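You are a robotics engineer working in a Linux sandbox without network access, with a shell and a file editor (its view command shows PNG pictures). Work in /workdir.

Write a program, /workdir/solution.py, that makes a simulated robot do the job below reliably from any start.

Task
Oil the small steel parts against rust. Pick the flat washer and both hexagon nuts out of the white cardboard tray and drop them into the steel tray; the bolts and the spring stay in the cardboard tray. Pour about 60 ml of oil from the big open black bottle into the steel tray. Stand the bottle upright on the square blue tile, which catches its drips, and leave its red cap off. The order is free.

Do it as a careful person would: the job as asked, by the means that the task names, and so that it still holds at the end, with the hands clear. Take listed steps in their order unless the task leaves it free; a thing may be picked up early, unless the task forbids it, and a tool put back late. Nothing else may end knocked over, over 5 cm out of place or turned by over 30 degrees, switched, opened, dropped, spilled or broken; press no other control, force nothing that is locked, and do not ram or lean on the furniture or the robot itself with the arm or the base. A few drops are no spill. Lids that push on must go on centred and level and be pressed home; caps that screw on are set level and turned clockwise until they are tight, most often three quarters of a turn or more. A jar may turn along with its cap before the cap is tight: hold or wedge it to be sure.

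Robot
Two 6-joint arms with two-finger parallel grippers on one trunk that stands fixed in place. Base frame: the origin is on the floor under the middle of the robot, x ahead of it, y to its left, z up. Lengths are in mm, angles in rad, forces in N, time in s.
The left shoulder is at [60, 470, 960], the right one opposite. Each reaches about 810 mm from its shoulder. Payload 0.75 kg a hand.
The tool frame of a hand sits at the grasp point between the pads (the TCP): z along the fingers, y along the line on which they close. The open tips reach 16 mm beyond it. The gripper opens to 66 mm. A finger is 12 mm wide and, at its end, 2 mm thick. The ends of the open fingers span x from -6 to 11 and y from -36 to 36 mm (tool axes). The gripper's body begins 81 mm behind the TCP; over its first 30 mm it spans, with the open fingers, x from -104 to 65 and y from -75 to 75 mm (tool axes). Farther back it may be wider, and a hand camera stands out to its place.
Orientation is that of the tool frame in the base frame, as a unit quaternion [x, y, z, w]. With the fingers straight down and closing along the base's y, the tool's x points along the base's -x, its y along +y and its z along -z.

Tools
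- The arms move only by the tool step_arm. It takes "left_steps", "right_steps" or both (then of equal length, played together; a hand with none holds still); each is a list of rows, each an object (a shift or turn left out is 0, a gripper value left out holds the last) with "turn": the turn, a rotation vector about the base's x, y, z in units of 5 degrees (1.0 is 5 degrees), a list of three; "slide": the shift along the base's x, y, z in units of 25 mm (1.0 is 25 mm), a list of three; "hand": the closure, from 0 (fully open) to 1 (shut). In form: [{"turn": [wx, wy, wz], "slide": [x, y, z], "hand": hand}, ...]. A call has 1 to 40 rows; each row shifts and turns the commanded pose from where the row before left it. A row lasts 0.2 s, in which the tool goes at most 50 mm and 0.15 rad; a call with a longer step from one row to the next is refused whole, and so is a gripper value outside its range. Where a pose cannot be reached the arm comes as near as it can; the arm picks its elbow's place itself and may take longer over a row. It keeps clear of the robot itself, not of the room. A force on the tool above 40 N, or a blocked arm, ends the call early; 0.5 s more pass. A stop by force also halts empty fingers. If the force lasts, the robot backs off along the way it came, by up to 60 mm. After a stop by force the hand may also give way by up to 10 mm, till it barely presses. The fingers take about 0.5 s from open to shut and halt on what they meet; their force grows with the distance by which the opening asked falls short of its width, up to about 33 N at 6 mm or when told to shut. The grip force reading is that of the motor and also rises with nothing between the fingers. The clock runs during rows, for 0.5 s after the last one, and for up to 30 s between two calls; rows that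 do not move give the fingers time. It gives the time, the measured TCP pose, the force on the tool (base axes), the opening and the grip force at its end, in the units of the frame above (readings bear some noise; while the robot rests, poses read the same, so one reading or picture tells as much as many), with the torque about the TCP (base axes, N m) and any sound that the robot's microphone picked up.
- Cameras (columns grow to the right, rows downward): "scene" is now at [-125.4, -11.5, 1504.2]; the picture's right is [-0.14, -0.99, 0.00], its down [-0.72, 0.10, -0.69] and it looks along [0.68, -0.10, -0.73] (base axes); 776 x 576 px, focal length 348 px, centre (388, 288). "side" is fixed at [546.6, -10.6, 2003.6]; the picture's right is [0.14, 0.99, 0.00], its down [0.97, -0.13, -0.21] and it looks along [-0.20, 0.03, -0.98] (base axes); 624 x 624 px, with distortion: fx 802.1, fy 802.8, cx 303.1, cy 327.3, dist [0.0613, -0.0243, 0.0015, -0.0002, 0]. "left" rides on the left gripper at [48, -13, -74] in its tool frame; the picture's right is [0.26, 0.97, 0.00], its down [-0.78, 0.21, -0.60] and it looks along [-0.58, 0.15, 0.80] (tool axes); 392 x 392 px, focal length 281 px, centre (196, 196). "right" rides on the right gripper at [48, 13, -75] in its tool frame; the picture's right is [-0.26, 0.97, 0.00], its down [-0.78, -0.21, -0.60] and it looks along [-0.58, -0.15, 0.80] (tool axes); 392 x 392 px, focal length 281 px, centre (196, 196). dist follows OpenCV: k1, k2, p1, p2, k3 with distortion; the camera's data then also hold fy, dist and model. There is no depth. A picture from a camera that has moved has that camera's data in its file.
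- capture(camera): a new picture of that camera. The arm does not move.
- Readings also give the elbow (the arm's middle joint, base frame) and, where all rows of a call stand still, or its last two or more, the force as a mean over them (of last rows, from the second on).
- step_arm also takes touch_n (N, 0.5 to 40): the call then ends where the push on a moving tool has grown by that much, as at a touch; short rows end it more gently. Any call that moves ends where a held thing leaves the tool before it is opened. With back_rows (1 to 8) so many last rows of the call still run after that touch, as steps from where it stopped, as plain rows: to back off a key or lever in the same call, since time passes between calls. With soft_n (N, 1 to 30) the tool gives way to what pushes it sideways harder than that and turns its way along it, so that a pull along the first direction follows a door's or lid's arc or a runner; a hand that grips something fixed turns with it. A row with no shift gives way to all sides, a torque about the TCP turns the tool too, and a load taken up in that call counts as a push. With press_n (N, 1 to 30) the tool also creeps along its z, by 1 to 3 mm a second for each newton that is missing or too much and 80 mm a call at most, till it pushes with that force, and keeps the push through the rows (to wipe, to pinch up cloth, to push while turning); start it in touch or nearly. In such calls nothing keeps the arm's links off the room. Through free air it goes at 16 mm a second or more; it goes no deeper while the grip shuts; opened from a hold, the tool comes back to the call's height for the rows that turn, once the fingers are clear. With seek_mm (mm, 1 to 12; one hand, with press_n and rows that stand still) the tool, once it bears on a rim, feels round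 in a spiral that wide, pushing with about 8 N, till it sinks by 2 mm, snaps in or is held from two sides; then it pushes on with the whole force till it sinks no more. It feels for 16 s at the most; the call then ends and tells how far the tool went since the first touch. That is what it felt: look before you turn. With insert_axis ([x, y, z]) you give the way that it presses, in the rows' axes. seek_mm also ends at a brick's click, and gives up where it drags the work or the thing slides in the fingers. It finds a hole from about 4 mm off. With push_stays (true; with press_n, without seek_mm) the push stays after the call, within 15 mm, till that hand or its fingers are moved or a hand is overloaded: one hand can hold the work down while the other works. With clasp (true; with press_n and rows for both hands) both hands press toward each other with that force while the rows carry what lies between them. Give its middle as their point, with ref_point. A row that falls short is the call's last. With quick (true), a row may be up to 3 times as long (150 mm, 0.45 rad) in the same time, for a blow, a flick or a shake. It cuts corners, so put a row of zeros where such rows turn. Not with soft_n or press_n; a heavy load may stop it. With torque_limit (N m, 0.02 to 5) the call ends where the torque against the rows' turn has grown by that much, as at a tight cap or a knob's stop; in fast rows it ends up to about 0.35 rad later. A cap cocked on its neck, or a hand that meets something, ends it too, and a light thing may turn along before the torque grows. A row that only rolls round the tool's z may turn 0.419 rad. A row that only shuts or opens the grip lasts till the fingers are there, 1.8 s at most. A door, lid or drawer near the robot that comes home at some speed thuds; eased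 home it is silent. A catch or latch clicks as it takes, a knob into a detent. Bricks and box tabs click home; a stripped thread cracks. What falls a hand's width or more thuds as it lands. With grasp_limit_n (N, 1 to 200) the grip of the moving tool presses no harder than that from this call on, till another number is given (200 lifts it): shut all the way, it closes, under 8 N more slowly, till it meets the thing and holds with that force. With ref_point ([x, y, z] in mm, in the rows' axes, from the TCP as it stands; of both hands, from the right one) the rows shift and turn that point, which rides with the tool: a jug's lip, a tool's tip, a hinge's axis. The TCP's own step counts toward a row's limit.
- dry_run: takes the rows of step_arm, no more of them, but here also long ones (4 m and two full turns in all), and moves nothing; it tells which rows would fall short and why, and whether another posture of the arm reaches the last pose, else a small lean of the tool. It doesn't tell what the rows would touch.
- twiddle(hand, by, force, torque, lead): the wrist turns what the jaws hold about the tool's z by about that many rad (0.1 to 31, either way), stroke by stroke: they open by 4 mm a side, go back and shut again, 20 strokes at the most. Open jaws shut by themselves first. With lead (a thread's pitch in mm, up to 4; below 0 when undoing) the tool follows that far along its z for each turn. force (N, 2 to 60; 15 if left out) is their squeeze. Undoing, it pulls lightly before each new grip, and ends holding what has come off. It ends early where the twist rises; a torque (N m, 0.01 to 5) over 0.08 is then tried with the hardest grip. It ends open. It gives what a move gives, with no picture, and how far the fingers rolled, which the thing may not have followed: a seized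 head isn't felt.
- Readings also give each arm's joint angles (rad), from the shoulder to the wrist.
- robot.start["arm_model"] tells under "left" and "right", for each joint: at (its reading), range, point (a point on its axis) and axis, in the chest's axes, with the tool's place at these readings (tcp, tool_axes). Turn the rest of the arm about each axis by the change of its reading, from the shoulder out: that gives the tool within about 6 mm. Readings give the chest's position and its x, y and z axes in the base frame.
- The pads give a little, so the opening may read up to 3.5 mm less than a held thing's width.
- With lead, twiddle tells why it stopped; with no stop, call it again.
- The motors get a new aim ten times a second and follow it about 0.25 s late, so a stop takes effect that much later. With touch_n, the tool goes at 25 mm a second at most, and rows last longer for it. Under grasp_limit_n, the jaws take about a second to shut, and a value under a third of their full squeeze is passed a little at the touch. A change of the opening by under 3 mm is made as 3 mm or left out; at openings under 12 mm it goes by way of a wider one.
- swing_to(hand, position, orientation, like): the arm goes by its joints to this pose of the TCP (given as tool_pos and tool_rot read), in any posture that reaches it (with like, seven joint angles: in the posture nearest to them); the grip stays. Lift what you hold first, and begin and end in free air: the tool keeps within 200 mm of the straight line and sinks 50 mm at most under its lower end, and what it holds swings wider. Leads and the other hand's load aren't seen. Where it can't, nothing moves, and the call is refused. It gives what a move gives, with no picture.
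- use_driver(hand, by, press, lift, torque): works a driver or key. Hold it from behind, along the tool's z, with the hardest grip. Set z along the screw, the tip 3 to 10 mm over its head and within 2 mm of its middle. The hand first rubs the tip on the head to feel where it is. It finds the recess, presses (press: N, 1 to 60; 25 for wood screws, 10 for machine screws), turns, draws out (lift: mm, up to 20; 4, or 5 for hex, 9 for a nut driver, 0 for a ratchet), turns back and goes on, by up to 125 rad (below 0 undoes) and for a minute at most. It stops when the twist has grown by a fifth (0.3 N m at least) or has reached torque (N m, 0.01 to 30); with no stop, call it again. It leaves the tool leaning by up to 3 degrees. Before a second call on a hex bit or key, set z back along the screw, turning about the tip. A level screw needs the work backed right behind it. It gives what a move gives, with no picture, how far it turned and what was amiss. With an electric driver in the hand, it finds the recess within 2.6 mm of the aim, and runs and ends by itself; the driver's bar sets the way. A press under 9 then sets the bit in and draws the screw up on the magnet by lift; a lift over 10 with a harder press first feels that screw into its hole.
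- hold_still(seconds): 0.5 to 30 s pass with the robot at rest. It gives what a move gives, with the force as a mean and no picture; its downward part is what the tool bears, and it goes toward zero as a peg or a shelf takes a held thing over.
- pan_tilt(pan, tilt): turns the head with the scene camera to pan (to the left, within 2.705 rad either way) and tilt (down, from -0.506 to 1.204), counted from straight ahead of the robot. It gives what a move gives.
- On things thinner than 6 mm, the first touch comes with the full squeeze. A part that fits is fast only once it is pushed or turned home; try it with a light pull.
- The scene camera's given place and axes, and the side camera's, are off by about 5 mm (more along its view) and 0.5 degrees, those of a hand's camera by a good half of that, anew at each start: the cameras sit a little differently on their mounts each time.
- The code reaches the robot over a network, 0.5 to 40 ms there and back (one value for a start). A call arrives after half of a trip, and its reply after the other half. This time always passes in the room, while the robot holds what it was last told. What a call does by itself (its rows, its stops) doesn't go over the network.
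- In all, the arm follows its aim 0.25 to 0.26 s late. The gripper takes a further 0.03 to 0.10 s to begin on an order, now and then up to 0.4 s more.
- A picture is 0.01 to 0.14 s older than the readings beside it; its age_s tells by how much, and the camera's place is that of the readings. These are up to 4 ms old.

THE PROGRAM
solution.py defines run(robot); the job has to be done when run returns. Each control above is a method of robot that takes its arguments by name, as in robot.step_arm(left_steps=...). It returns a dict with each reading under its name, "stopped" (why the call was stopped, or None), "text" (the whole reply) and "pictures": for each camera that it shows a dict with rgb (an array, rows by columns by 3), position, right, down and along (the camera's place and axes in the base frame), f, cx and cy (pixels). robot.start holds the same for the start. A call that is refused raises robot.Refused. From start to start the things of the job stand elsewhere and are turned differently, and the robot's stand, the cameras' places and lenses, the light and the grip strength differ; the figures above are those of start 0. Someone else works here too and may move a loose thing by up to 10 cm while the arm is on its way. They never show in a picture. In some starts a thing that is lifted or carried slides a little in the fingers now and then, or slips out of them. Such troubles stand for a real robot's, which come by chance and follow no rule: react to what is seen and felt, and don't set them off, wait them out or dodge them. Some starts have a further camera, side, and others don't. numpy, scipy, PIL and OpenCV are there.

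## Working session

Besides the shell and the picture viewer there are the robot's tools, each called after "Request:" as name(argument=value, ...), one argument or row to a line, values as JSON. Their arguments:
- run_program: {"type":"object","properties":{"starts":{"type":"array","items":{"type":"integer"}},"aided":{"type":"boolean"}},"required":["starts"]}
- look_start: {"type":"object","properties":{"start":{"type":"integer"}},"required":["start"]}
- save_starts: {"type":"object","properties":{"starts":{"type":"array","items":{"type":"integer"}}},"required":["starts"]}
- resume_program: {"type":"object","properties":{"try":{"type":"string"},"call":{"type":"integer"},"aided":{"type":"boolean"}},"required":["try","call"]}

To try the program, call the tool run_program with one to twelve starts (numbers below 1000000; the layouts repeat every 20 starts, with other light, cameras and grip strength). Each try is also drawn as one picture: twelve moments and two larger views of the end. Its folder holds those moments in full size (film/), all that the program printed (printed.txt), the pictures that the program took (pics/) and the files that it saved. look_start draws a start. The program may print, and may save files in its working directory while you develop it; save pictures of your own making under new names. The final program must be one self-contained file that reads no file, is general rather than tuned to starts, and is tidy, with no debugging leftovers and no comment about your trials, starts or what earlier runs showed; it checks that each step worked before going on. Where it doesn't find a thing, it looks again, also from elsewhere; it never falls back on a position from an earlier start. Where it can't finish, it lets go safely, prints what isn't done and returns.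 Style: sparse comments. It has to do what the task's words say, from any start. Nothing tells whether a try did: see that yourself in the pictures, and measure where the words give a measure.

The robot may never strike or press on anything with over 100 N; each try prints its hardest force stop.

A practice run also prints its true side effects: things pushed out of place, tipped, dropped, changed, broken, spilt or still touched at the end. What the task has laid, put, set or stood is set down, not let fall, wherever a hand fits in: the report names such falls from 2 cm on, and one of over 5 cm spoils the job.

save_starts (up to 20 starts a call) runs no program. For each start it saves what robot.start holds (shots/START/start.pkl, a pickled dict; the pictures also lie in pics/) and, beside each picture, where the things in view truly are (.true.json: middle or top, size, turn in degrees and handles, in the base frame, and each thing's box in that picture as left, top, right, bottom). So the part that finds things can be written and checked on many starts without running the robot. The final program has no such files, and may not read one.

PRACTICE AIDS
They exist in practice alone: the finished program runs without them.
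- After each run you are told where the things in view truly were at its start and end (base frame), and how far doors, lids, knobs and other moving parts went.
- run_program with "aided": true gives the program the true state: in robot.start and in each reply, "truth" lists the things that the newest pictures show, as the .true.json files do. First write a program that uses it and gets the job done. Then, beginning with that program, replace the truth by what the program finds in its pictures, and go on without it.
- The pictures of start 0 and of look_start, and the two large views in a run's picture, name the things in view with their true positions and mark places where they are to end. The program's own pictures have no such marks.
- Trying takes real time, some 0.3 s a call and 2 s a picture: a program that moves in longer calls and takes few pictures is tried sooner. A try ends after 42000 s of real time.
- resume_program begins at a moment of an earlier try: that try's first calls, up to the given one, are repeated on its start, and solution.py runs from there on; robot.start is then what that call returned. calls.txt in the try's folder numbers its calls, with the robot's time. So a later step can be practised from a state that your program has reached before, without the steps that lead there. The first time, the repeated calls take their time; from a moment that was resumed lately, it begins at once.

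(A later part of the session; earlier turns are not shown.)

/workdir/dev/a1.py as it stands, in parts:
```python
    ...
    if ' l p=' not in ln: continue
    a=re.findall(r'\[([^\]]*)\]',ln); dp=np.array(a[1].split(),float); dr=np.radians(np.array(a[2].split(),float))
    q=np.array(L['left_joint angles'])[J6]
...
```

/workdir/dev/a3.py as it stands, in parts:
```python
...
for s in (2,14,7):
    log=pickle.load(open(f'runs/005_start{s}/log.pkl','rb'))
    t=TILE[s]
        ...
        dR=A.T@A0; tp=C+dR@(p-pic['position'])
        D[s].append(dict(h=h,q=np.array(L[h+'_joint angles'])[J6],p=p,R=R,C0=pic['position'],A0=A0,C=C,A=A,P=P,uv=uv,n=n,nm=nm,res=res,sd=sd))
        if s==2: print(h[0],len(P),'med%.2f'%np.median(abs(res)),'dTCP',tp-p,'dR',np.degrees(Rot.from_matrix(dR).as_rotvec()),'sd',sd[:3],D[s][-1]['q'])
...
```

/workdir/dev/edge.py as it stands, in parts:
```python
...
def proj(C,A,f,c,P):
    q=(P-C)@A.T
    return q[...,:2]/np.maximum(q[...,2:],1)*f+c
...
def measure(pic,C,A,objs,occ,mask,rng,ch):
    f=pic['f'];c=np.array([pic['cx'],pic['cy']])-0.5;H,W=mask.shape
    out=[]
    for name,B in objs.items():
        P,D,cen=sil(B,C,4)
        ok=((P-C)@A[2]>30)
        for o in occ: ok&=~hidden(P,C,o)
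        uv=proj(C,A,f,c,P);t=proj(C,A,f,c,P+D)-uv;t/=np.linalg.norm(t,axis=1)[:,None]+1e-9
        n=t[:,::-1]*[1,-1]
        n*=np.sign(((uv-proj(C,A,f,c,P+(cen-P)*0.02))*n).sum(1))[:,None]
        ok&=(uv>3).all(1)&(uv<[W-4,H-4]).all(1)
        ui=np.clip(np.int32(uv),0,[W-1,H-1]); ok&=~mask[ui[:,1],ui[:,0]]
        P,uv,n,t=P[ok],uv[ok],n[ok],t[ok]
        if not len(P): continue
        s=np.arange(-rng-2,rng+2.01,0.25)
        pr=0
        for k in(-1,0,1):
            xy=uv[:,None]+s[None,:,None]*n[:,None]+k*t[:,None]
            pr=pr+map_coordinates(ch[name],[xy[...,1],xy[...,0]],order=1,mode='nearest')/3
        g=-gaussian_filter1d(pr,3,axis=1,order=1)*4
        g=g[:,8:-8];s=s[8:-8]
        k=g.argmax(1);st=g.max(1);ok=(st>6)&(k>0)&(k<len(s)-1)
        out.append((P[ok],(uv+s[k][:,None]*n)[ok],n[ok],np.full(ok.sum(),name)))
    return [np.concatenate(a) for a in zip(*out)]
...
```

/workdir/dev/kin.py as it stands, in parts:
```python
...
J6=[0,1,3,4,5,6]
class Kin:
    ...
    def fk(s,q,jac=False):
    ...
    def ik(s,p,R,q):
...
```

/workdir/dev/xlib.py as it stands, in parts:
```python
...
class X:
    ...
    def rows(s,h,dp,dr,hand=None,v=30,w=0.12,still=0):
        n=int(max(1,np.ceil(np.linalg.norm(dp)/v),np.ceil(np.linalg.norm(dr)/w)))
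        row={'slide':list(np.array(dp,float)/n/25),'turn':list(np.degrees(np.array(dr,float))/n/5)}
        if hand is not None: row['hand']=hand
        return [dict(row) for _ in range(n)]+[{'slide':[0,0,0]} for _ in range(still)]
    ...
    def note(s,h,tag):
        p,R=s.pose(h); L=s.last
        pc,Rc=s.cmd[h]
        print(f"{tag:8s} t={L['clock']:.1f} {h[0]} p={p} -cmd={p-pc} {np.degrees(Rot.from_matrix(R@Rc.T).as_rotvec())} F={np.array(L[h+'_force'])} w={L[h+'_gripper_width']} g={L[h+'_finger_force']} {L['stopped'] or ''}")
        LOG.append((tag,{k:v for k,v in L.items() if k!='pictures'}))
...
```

View /workdir/v/m.png

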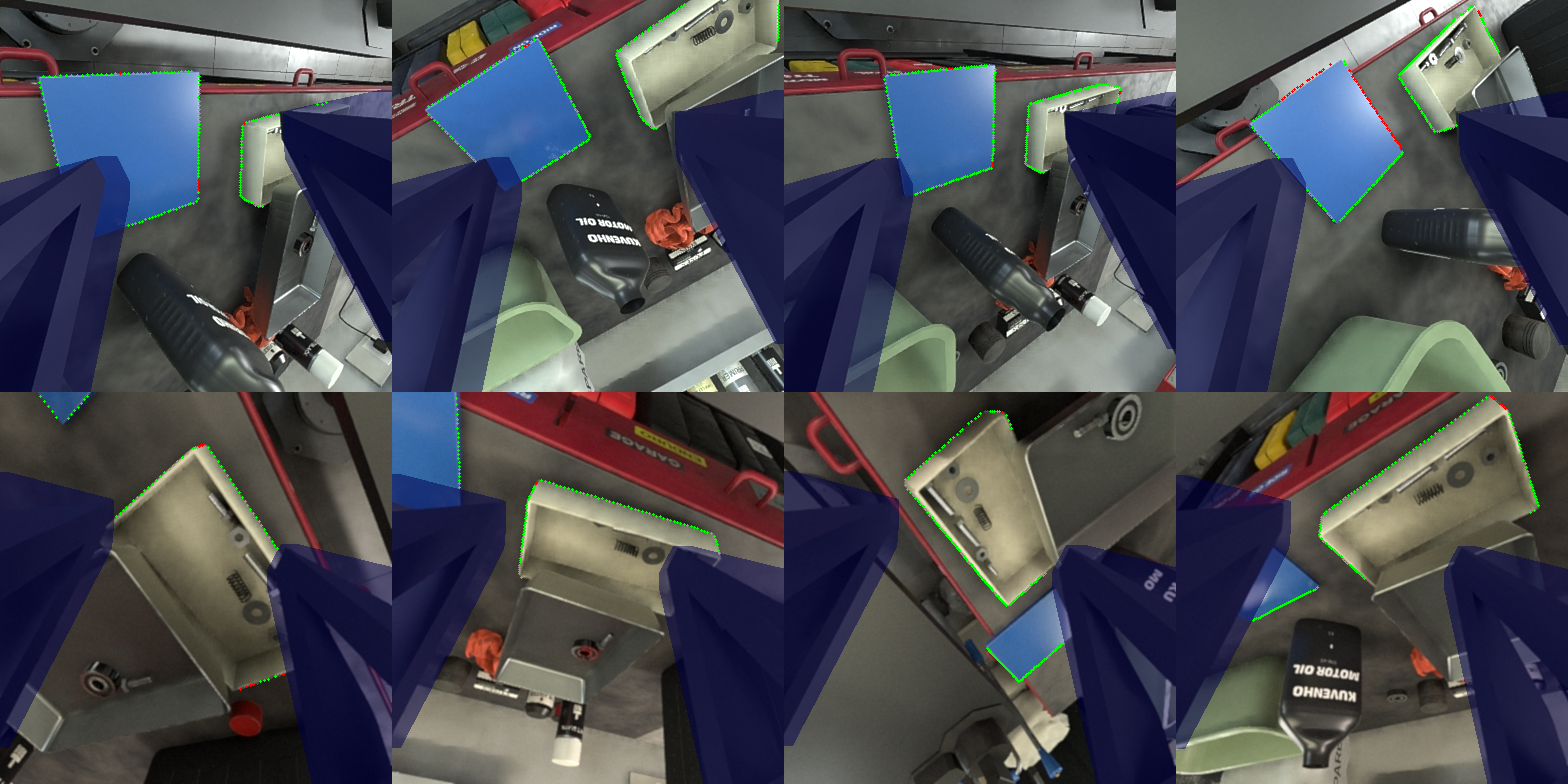

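```bash
cd /workdir; python3 - <<'E'
s=open('dev/edge.py').read()
s=s.replace("""        out.append((P[ok],(uv+s[k][:,None]*n)[ok]""","""        kk=np.clip(k,1,len(s)-2);i=np.arange(len(k));a,b,d=g[i,kk-1],g[i,kk],g[i,kk+1]
        off=s[kk]+0.125*(a-d)/np.minimum(a-2*b+d,-1e-6)
        out.append((P[ok],(uv+off[:,None]*n)[ok]""")
open('dev/edge.py','w').write(s)
E
python3 dev/a3.py >/dev/null; cat > dev/a4.py <<'E'
import pickle,sys
sys.path.insert(0,'dev')
from edge import *
from kin import *
np.set_printoptions(precision=2,suppress=True,linewidth=200)
D=pickle.load(open('dev/cal.pkl','rb'))
def grav(K,q):
    p,R,J,P=K.fk(q,True);A=J[3:].T
    ms=[(0.8,P[1]*.3+P[2]*.7,1),(0.45,P[2]*.4+P[3]*.6,2),(0.4,P[3]*.5+P[4]*.5,3),(0.15,P[4]*.5+P[5]*.5,4),(0.75,p+R@[-15,0,-100],5)]
    t=np.zeros(6)
    for m,c,k in ms:
        for j in range(k+1): t[j]+=np.cross((c-P[j])/1000,[0,0,-9.81*m])@A[j]
    return t
for s in D:
    st=pickle.load(open(f'shots/{s}/start.pkl','rb'))
    for h in('right','left'):
        K=Kin(st,h);V=[d for d in D[s] if d['h']==h and np.median(abs(d['res']))<0.4]
        for i,d in enumerate(V):
            d['qq'],_=K.ik(d['p'],d['R'],d['q']);d['g']=grav(K,d['qq'])
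            d['mc']=d['R'].T@(d['C0']-d['p']);d['mA']=d['A0']@d['R']
            d['dir']=np.sign(d['qq']-(V[i-1]['qq'] if i else K.at))
        def cam(x,d,mode):
            q=d['qq']+np.radians(x[:6])
            if mode>=1: q=q+np.radians(x[12:18])*d['g']
            if mode>=2: q=q+np.radians(x[18:24])*d['dir']
            p,R=K.fk(q)
            return p+R@(d['mc']+x[6:9]),Rot.from_rotvec(np.radians(x[9:12])).as_matrix()@d['mA']@R.T
        for mode in(0,1,2):
            def f(x):
                r=[]
                for d in V:
                    C,A=cam(x,d,mode);ok=np.where(abs(d['res'])<0.7)[0][::3]
                    r.append(((proj(C,A,281.3,195.5,d['P'][ok])-d['uv'][ok])*d['n'][ok]).sum(1))
                return np.r_[np.concatenate(r),x[:6]/5,x[6:9]/1,x[9:12]/0.1,x[12:]/2]
            r=least_squares(f,np.zeros(24),loss='soft_l1',f_scale=0.7);x=r.x
            print(s,h,len(V),mode,'rms %.2f med %.2f'%(np.sqrt(np.mean(r.fun[:-24]**2)),np.median(abs(r.fun[:-24]))),x[:6],x[6:12],x[12:18] if mode else '',x[18:] if mode>1 else '')
E
python3 dev/a4.py
```

```text
2 right 22 0 rms 0.69 med 0.40 [ 2.02  0.67 -0.69 -5.78  0.24 -1.65] [-4.64  4.67  2.17 -0.28  0.17  0.12]  
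2 right 22 1 rms 0.57 med 0.34 [ 2.03  1.2  -2.43 -5.82  0.64 -1.66] [-3.94  4.75  2.77 -0.16  0.12  0.08] [ 0.   -0.03  0.27 -0.05  0.08  2.57] 
2 right 22 2 rms 0.55 med 0.30 [ 2.06  1.15 -3.08 -5.86  0.7  -1.63] [-3.57  4.6   2.75 -0.1   0.07  0.06] [ 0.    0.01  0.4  -0.08  0.12  3.21] [-0.01 -0.09 -0.04  0.    0.   -0.04]
2 left 22 0 rms 1.11 med 0.46 [-0.14 -0.24  0.51  1.93 -1.98 -3.44] [ 2.53  2.19 -6.2   0.23  0.47  0.12]  
2 left 22 1 rms 0.92 med 0.33 [-0.03 -1.23  0.78  1.75 -1.98 -3.5 ] [ 1.5   0.6  -3.36  0.2   0.16  0.07] [0.   0.08 0.   0.83 0.05 0.21] 
2 left 22 2 rms 0.92 med 0.34 [-0.02 -1.28  0.83  1.74 -2.02 -3.52] [ 1.37  0.39 -3.33  0.2   0.13  0.06] [-0.    0.08  0.01  0.79 -0.01  0.42] [ 0.02 -0.01 -0.01  0.    0.   -0.01]
14 right 22 0 rms 0.99 med 0.48 [-0.13 -0.19 -0.08 -1.27  1.45 -2.04] [-1.7  -1.67  0.54 -0.67  0.33  0.07]  
14 right 22 1 rms 0.70 med 0.38 [-0.1   0.68 -1.3  -1.36  1.75 -2.  ] [ 0.08 -0.44  0.93 -0.38  0.33  0.08] [-0.   -0.07  0.14 -0.3   0.29  1.3 ] 
14 right 22 2 rms 0.70 med 0.37 [-0.1   0.66 -1.23 -1.36  1.74 -2.  ] [-0.01 -0.37  0.93 -0.38  0.35  0.08] [ 0.   -0.07  0.13 -0.31  0.29  1.13] [0.01 0.01 0.02 0.01 0.01 0.01]
14 left 22 0 rms 0.97 med 0.46 [ 0.89  1.13 -1.13 -3.78  1.89 -0.73] [ 2.12 -0.39  1.08  0.39 -0.38 -0.08]  
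14 left 22 1 rms 0.66 med 0.28 [ 0.74  2.36 -1.84 -3.62  2.11 -0.77] [ 3.6  -0.71 -2.48  0.52 -0.36 -0.09] [ 0.   -0.07  0.02 -1.07  0.07  2.82] 
14 left 22 2 rms 0.61 med 0.29 [ 0.73  2.53 -1.79 -3.61  2.15 -0.71] [ 3.85 -0.94 -2.97  0.57 -0.39 -0.09] [-0.   -0.08  0.   -1.17 -0.17  0.65] [-0.01  0.   -0.01  0.   -0.04  0.13]
7 right 22 0 rms 0.76 med 0.33 [ 0.54  0.51 -0.13  0.03 -1.6  -4.12] [-0.21  1.93 -6.64  0.13 -0.02 -0.01]  
7 right 22 1 rms 0.69 med 0.31 [ 0.57  0.09  0.86  0.   -1.82 -4.12] [-0.43  1.68 -7.06  0.08 -0.04 -0.02] [ 0.    0.04 -0.15 -0.03 -0.17 -1.61] 
7 right 22 2 rms 0.67 med 0.30 [ 0.54  0.18  1.11  0.02 -1.79 -4.1 ] [-0.58  1.81 -7.03  0.06 -0.02 -0.  ] [ 0.    0.02 -0.22 -0.05 -0.2  -0.95] [ 0.02  0.03  0.02  0.   -0.   -0.07]
7 left 21 0 rms 2.02 med 0.82 [ 0.03 -0.15  0.38  2.09 -2.26  0.08] [-0.22  4.02 -3.42  0.38  0.41  0.09]  
7 left 21 1 rms 1.76 med 0.58 [ 0.31 -1.84  1.28  1.67 -2.48  0.13] [-2.21  2.17  0.42  0.22  0.03  0.02] [-0.    0.11 -0.05  1.24 -0.01  3.06] 
7 left 21 2 rms 1.74 med 0.55 [ 0.33 -1.85  1.29  1.66 -2.54  0.2 ] [-1.86  1.87 -0.72  0.28  0.01  0.01] [-0.    0.14 -0.03  0.94 -0.22  0.46] [ 0.03 -0.1  -0.02  0.01  0.    0.16]
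```

```bash
cd /workdir; cat > dev/a5.py <<'E'
import pickle,sys,re
sys.path.insert(0,'dev')
from kin import *
np.set_printoptions(precision=1,suppress=True,linewidth=200)
src=open('dev/a4.py').read(); exec(src[src.index('def grav'):src.index('for s in D')])
ALL=[]
for s in (2,14,7):
    st=pickle.load(open(f'shots/{s}/start.pkl','rb'))
    log=[l for l in pickle.load(open(f'runs/005_start{s}/log.pkl','rb')) if not l[0].startswith('cap')]
    lines=[l for l in open(f'runs/005_start{s}/printed.txt').read().splitlines() if ' p=' in l]
    for h in('right','left'):
        K=Kin(st,h);prev=K.at;rows=[]
        for (tag,L),ln in zip(log,lines):
            if f' {h[0]} p=' not in ln: continue
            a=re.findall(r'\[([^\]]*)\]',ln); dp=np.array(a[1].split(),float); dr=np.radians(np.array(a[2].split(),float))
            q=np.array(L[h+'_joint angles'])[J6]
            p,R,J,_=K.fk(q,True)
            e=-np.linalg.solve(J,np.r_[dp,dr])*1000
            rows.append((q-prev,grav(K,q),e,q));prev=q
        d,g,e,q=map(np.array,zip(*rows));ALL.append((d,g,e,q))
        out=[]
        for j in range(6):
            ok=abs(d[:,j])>0.06;sg=np.sign(d[ok,j]);G=g[ok,j]
            A=np.c_[sg,sg*abs(G),G] if j in(1,2,3,4) else sg[:,None]
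            c=np.linalg.lstsq(A,e[ok,j],rcond=None)[0]
            out.append(f'{c} {np.std(A@c-e[ok,j]):.1f}')
        print(s,h[0],' | '.join(out))
d,g,e,q=[np.vstack(a) for a in zip(*ALL)]
for j in range(6):
    ok=abs(d[:,j])>0.06
    for sg in(1,-1):
        m=ok&(np.sign(d[:,j])==sg);A=np.c_[np.ones(m.sum()),g[m,j]];c=np.linalg.lstsq(A,e[m,j],rcond=None)[0]
        print(j,sg,m.sum(),c,'sd',np.std(A@c-e[m,j]).round(1),'g range',g[m,j].min().round(2),g[m,j].max().round(2),'mean e',e[m,j].mean().round(1))
E
python3 dev/a5.py
```

```text
2 r [4.] 7.0 | [ 8.2  1.4 -2.7] 6.7 | [-106.9   27.1   -0.4] 8.6 | [  7.6 -34.1 -37. ] 11.1 | [  2.7  -3.5 -17.6] 8.6 | [-3.1] 11.2
2 l [-0.1] 4.0 | [17.5 -0.6 -2.6] 5.7 | [-98.8  24.2   0.1] 9.4 | [ 2.4 23.2 10.1] 11.6 | [ -3.7  21.6 -21.7] 9.1 | [-0.8] 6.9
14 r [3.8] 5.4 | [ 2.8  2.8 -2.5] 5.9 | [ 4.4  0.6 -0.4] 7.9 | [  7.  -35.2 -40.3] 5.7 | [  3.5   3.8 -11.4] 7.4 | [-0.9] 11.3
14 l [-0.3] 6.9 | [21.6 -0.9 -2.5] 5.4 | [-59.   15.5  -0.1] 9.3 | [-2.  45.1  2.7] 14.2 | [  1.1  10.7 -13.7] 8.4 | [-2.5] 10.4
7 r [4.1] 6.8 | [ 8.8  1.6 -2.8] 7.6 | [-50.3  14.   -0.2] 11.7 | [ 9.1 62.5 62.2] 8.3 | [ 2. 14. -0.] 10.0 | [-2.4] 8.8
7 l [-0.1] 4.9 | [ 9.5  1.1 -2.8] 8.5 | [-53.7  14.2   0.9] 14.2 | [ 2.7 19.6 20.6] 12.3 | [  1.3   1.1 -33.8] 11.3 | [-0.3] 8.7
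0 1 66 [-0.1  0. ] sd 6.0 g range 0.0 0.0 mean e -0.1
0 -1 61 [-4.  0.] sd 6.7 g range 0.0 0.0 mean e -4.0
1 1 65 [22.7 -3.7] sd 7.5 g range 2.98 8.29 mean e 0.7
1 -1 51 [-4.  -5.1] sd 5.3 g range 0.81 8.21 mean e -23.0
2 1 55 [ 59.9 -11.7] sd 7.0 g range 4.06 4.72 mean e 8.9
2 -1 65 [102.  -25.9] sd 12.3 g range 3.52 4.54 mean e -3.8
3 1 62 [ 5.5 -7.5] sd 11.8 g range -0.67 0.2 mean e 6.6
3 -1 50 [-4.5 -7.6] sd 10.9 g range -0.18 0.45 mean e -5.9
4 1 62 [-0.6 -2.2] sd 10.4 g range -0.12 0.4 mean e -0.9
4 -1 57 [-8.1 -3.1] sd 8.3 g range -0.03 0.57 mean e -9.0
5 1 67 [   0.  -209.3] sd 7.8 g range -0.05 0.08 mean e -4.6
5 -1 65 [  -3.4 -209.8] sd 5.0 g range -0.06 0.08 mean e -1.4
```

```bash
cd /workdir; python3 - <<'E'
s=open('dev/a5.py').read()
s=s.replace("            e=-np.linalg.solve(J,np.r_[dp,dr])*1000\n","""            R0=Rot.from_quat(st[h+'_tool_rot']).as_matrix(); off=R0.T@np.diag([-1.,1,-1])
            dr=dr-R@Rot.from_matrix(off).as_rotvec(); dp=dp-(np.array([300,470 if h=='left' else -470,1160])-st[h+'_tool_pos'])
            e=-np.linalg.solve(J,np.r_[dp,dr])*1000
""")
open('dev/a5.py','w').write(s)
E
python3 dev/a5.py
```

```text
2 r [2.8] 4.0 | [ 8.9  1.6 -2.9] 3.4 | [-34.7  10.4  -2.1] 4.9 | [  5.3 -15.4 -18.7] 4.5 | [ 5.4 -3.6 -3.2] 4.7 | [-0.2] 5.3
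2 l [2.4] 2.2 | [10.5  0.7 -2.4] 3.0 | [-42.5  11.6  -2.2] 4.6 | [2.8 7.7 0.1] 3.7 | [-0.9 16.9 -2.3] 3.9 | [2.6] 2.5
14 r [4.] 2.8 | [ 6.3  1.9 -3. ] 3.7 | [18.1 -2.5 -1.6] 5.6 | [  5.  -20.8 -28.4] 2.3 | [4.9 0.1 3.8] 4.0 | [1.4] 7.0
14 l [1.5] 3.4 | [14.3  0.5 -3. ] 3.1 | [-18.4   6.1  -1.3] 5.3 | [-1.1 20.  -6. ] 4.7 | [ 3.9 -0.5 -6.6] 4.4 | [2.5] 4.6
7 r [3.8] 3.8 | [10.2  1.4 -3.2] 5.0 | [-45.2  13.1  -1.7] 8.0 | [ 7.  19.3 15.3] 4.3 | [ 3.4  9.9 10.6] 5.7 | [-0.3] 4.6
7 l [1.9] 3.1 | [ 7.1  1.5 -2.6] 4.6 | [-17.2   5.9  -1.5] 7.4 | [1.7 7.4 2.9] 4.6 | [  5.5  -5.9 -10.1] 4.6 | [1.4] 4.8
0 1 66 [1.3 0. ] sd 3.3 g range 0.0 0.0 mean e 1.3
0 -1 61 [-4.3  0. ] sd 3.8 g range 0.0 0.0 mean e -4.3
1 1 65 [13.7 -2.3] sd 4.3 g range 2.98 8.29 mean e 0.1
1 -1 51 [-7.8 -4.4] sd 3.9 g range 0.81 8.21 mean e -24.1
2 1 55 [37.2 -8.1] sd 5.0 g range 4.06 4.72 mean e 1.8
2 -1 65 [ 40.2 -13.2] sd 6.9 g range 3.52 4.54 mean e -13.9
3 1 62 [ 3.3 -8.9] sd 4.9 g range -0.67 0.2 mean e 4.6
3 -1 50 [ -3.1 -11.3] sd 4.4 g range -0.18 0.45 mean e -5.3
4 1 62 [ 3.8 -0.4] sd 5.2 g range -0.12 0.4 mean e 3.8
4 -1 57 [-5.2  0.6] sd 4.6 g range -0.03 0.57 mean e -5.0
5 1 67 [ -0.5 -66.5] sd 5.9 g range -0.05 0.08 mean e -2.0
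5 -1 65 [ -5.  -47.5] sd 4.3 g range -0.06 0.08 mean e -4.6
```

```bash
cd /workdir; mkdir -p src; cat > src/a_head.py <<'E'
"""Oil the small steel parts: nuts and washer into the steel tray, 60 ml of oil over them, bottle onto the tile."""
import cv2
import numpy as np
from scipy.ndimage import gaussian_filter1d, map_coordinates
from scipy.optimize import least_squares
from scipy.spatial.transform import Rotation

BENCH = 910.0
UP = np.array([0.0, 0.0, 1.0])
JOINTS = [0, 1, 3, 4, 5, 6]


class Trouble(Exception):
    pass


def unit(v):
    v = np.asarray(v, float)
    return v / (np.linalg.norm(v, axis=-1, keepdims=True) + 1e-12)


def turn(v):
    a = np.sqrt(v[0] ** 2 + v[1] ** 2 + v[2] ** 2)
    if a < 1e-12:
        return np.eye(3)
    k = np.array([[0, -v[2], v[1]], [v[2], 0, -v[0]], [-v[1], v[0], 0]]) / a
    return np.eye(3) + np.sin(a) * k + (1 - np.cos(a)) * k @ k


def rotvec(R):
    return Rotation.from_matrix(R).as_rotvec()


def yawed(a):
    return turn([0, 0, a])


def heading(a):
    return np.array([np.cos(a), np.sin(a), 0.0])


def frame(z, x_hint):
    z = unit(z)
    x = unit(x_hint - z * (np.asarray(x_hint) @ z))
    return np.column_stack([x, np.cross(z, x), z])


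def wrap(a, period=2 * np.pi):
    return (a + period / 2) % period - period / 2


E
cat > src/b_arm.py <<'E'
# ---------------------------------------------------------------- arms

class Arm:
    """One arm. `q` are the motor readings; `pose` gives where the fingers truly are, by the calibration `cal`."""

    def __init__(self, robot, name):
        self.robot, self.name = robot, name
        start = robot.start
        model = start["arm_model"][name]
        axes, origin = np.array(start["chest axes"], float).T, np.array(start["chest position"], float)
        self.at = np.array(model["at"])[JOINTS]
        self.range = np.array(model["range"])[JOINTS]
        self.points = np.array(model["point"])[JOINTS] @ axes.T + origin
        self.axes = unit(np.array(model["axis"])[JOINTS] @ axes.T)
        self.tcp = axes @ np.array(model["tcp"]) + origin
        self.tool = Rotation.from_matrix(axes @ np.array(model["tool_axes"]).T).as_matrix()
        self.shoulder = self.points[1]
        picture = start["pictures"][name]
        self.mount = self.tool.T @ (np.array(picture["position"]) - self.tcp)
        self.mount_axes = picture_axes(picture) @ self.tool
        self.cal = np.zeros(12)           # joint offsets, camera shift and turn on its mount
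        self.finger_shift = np.zeros(3)
        self.load = 0.0
        self.q = self.at.copy()
        self.read(start)
        self.side = np.zeros(6)           # where each joint stands in its friction band
        self.bias = np.array([0, -0.012, -0.006, 0, 0, 0])
        self.aim = self.q + self.bias
        self.goal = self.q.copy()

    def chain(self, q):
        R, t, points, axes = np.eye(3), np.zeros(3), [], []
        for p, a, d in zip(self.points, self.axes, q - self.at):
            points.append(R @ p + t)
            axes.append(R @ a)
            Q = turn(a * d)
            t, R = t + R @ (p - Q @ p), R @ Q
        return R @ self.tcp + t, R @ self.tool, np.array(points), np.array(axes)

    def solve(self, p, R, q):
        for _ in range(40):
            p0, R0, points, axes = self.chain(q)
            error = np.r_[p - p0, 200 * rotvec(R @ R0.T)]
            if np.abs(error).max() < 0.01:
                break
            J = np.vstack([np.cross(axes, p0 - points).T, 200 * axes.T])
            step = np.linalg.solve(J.T @ J + 4 * np.eye(6), J.T @ error)
            q = np.clip(q + step / max(1, np.abs(step).max() / 0.4), self.range[:, 0], self.range[:, 1])
        return q, np.abs(error).max()

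    def pose(self, q=None):
        p, R = self.chain((self.q if q is None else q) + self.cal[:6])[:2]
        return p + R @ self.finger_shift, R

    def camera(self, q, cal=None):
        cal = self.cal if cal is None else cal
        p, R = self.chain(q + cal[:6])[:2]
        return p + R @ (self.mount + cal[6:9]), turn(cal[9:]) @ self.mount_axes @ R.T

    def joints_for(self, p, R, seed=None):
        seed = self.goal if seed is None else seed
        q, error = self.solve(p - R @ self.finger_shift, R, seed + self.cal[:6])
        q = q - self.cal[:6]
        inside = (q > self.range[:, 0] + 0.04).all() and (q < self.range[:, 1] - 0.04).all()
        return q if error < 0.3 and inside and q[2] > 0.33 else None

    def read(self, reply):
        n = self.name
        p, R = np.array(reply[n + "_tool_pos"], float), Rotation.from_quat(reply[n + "_tool_rot"]).as_matrix()
        self.q = self.solve(p, R, np.array(reply[n + "_joint angles"])[JOINTS])[0]
        self.width = reply[n + "_gripper_width"]
        self.reply = reply

    def band(self, q):
        p, _, points, _ = self.chain(q)
        reach = np.linalg.norm((points[4] - self.shoulder)[:2])
        extra = self.load * np.linalg.norm((p - self.shoulder)[:2]) / 1000
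        return np.array([3, 5 + reach / 38 + 1.4 * extra, 8 + 1.2 * extra, 5 + 0.5 * extra, 4.5 + 0.5 * extra, 3]) / 1000

    def play(self, path, hand=None, rest=0, **options):
        """Runs through the joint positions in `path`, one a row, leading each joint by its friction."""
        last, before, side = self.q, self.q, self.side.copy()
        rows, aim = [], self.aim
        for q in path:
            moving = np.abs(q - last) > 0.0012
            side = np.where(moving, np.sign(q - last), side)
            last = np.where(moving, q, last)
            aim, old = last + self.bias + side * self.band(q), aim
            rows += self.rows(old, aim)
        if not rows:
            rows = [{}]
        if hand is not None:
            rows[0]["hand"] = float(np.clip(1 - hand / 66, 0, 1))
        rows += [{} for _ in range(rest)]
        for i in range(0, len(rows), 40):
            self.read(self.robot.step_arm(**{self.name + "_steps": rows[i:i + 40]}, **options))
            if self.reply["stopped"]:
                self.aim, self.goal, self.side = self.q + self.bias, self.q.copy(), np.zeros(6)
                return False
        band = self.band(self.q)
        moved = (np.abs(self.q - before) > 0.002) & (np.abs(last - before) > 0.002)
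        stand = (aim - self.q - self.bias) / band
        self.side = np.where(moved, side, np.clip(stand, -1, 1))
        self.bias = aim - self.q - self.side * band
        self.aim = aim
        if len(path):
            self.goal = path[-1]
        return True

    def rows(self, q0, q1):
        (p0, R0), (p1, R1) = self.chain(q0)[:2], self.chain(q1)[:2]
        slide, spin = p1 - p0, rotvec(R1 @ R0.T)
        n = int(max(np.linalg.norm(slide) / 48, np.linalg.norm(spin) / 0.145)) + 1
        return [{"slide": (slide / 25 / n).tolist(), "turn": (np.degrees(spin) / 5 / n).tolist()} for _ in range(n)]

    def line(self, p, R, step=25, q=None):
        q = self.goal if q is None else q
        p0, R0 = self.pose(q)
        spin = rotvec(R @ R0.T)
        n = int(max(np.linalg.norm(p - p0), 250 * np.linalg.norm(spin)) / step) + 1
        path = []
        for t in np.arange(1, n + 1) / n:
            q = self.joints_for(p0 + t * (p - p0), turn(t * spin) @ R0, q)
            if q is None:
                raise Trouble(f"the {self.name} arm cannot reach {np.round(p)}")
            path.append(q)
        return path

    def swing(self, q1, q=None, step=28):
        q = self.goal if q is None else q
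        n = int(np.abs((q1 - q) * [600, 550, 450, 280, 280, 240]).max() / step) + 1
        return [q + t * (q1 - q) for t in np.arange(1, n + 1) / n]

    def settle(self, within=0.7, tries=4):
        for _ in range(tries):
            (p0, R0), (p1, R1) = self.pose(), self.pose(self.goal)
            if np.linalg.norm(p1 - p0) < within and np.linalg.norm(rotvec(R1 @ R0.T)) < within / 100:
                break
            self.play([self.goal], rest=1)

    def grip(self, opening, **options):
        self.play([], hand=opening, rest=2, **options)
        return self.width


def picture_axes(picture):
    return Rotation.from_matrix(np.array([picture["right"], picture["down"], picture["along"]], float)).as_matrix()


E
cat > dev/dbg.py <<'E'
import pickle
np.set_printoptions(precision=1, suppress=True, linewidth=160)
LOG=[];OUT=open('out.txt','w',buffering=1)
def say(*a): print(*a,file=OUT)
def truth(r,name):
    return [t for t in r['truth'] if name in t['name']][0]
def note(a,tag):
    (p,R),(g,Q)=a.pose(),a.pose(a.goal);L=a.reply
    say(f"{tag:8s} t={L['clock']:.1f} {a.name[0]} p={p} err={p-g} {np.degrees(rotvec(R@Q.T))} F={np.array(L[a.name+'_force'])} w={a.width} q={np.round(a.q,2).tolist()} {L['stopped'] or ''}")
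def cap(robot,c,tag='',arms=()):
    r=robot.capture(camera=c); LOG.append((tag,c,r,[(a.name,a.q.copy(),a.width,a.reply['clock']) for a in arms])); return r
def save(): pickle.dump(LOG,open('log.pkl','wb'))
def look_pose(a,C,T,roll=0):
    C=np.array(C,float); d=unit(np.array(T,float)-C)
    R=turn(d*roll)@frame(d,[0,0,-1])@frame(a.mount_axes[2],[1,0,0]).T
    return C-R@a.mount,R
def down(deg): return frame([0,0,-1],heading(np.radians(deg)))
E
cat > dev/feas.py <<'E'
import pickle,sys
exec(open('src/a_head.py').read());exec(open('src/b_arm.py').read())
np.set_printoptions(precision=2, suppress=True, linewidth=160)
class Rb: start=pickle.load(open('shots/2/start.pkl','rb'))
A=Arm(Rb,'right')
def pour_pose(lip,al,psi,phi,th,zg=112):
    RB=yawed(psi)@turn([0,th,0])@yawed(-phi)
    o=lip-RB@(np.array([0,0,223])+17*heading(phi))
    Rt=frame([np.cos(al),0,-np.sin(al)],[0,0,-1])
    return o+RB@[-6,0,zg],RB@Rt,o,RB
for lip in ([410,50,1050],[460,100,1050]):
  for al in (0,20,35):
    for phi in (0,30,60,90):
        res=[]
        for psi in range(0,200,5):
            q=np.array([0.8,0.3,1.0,0,0.8,0]);m=9;q6=9
            for th in (60,75,90):
                p,R,o,RB=pour_pose(np.array(lip,float),*np.radians([al,psi,phi,th]))
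                w=np.linalg.norm(p-200*R[:,2]-A.shoulder); m=min(m+0,(606-w)/100)
            res.append((m*100,psi))
        print(lip,al,phi,'best margin %.0f at psi %d'%max(res))
E
python3 dev/feas.py
```

```text
[410, 50, 1050] 0 0 best margin 3 at psi 55
[410, 50, 1050] 0 30 best margin 51 at psi 100
[410, 50, 1050] 0 60 best margin 139 at psi 115
[410, 50, 1050] 0 90 best margin 199 at psi 120
[410, 50, 1050] 20 0 best margin -51 at psi 55
[410, 50, 1050] 20 30 best margin 17 at psi 120
[410, 50, 1050] 20 60 best margin 109 at psi 130
[410, 50, 1050] 20 90 best margin 165 at psi 135
[410, 50, 1050] 35 0 best margin -79 at psi 145
[410, 50, 1050] 35 30 best margin 7 at psi 145
[410, 50, 1050] 35 60 best margin 89 at psi 145
[410, 50, 1050] 35 90 best margin 137 at psi 145
[460, 100, 1050] 0 0 best margin -58 at psi 55
[460, 100, 1050] 0 30 best margin -9 at psi 100
[460, 100, 1050] 0 60 best margin 76 at psi 115
[460, 100, 1050] 0 90 best margin 131 at psi 115
[460, 100, 1050] 20 0 best margin -114 at psi 55
[460, 100, 1050] 20 30 best margin -45 at psi 120
[460, 100, 1050] 20 60 best margin 45 at psi 130
[460, 100, 1050] 20 90 best margin 97 at psi 135
[460, 100, 1050] 35 0 best margin -143 at psi 145
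[460, 100, 1050] 35 30 best margin -56 at psi 145
[460, 100, 1050] 35 60 best margin 24 at psi 145
[460, 100, 1050] 35 90 best margin 69 at psi 145
```

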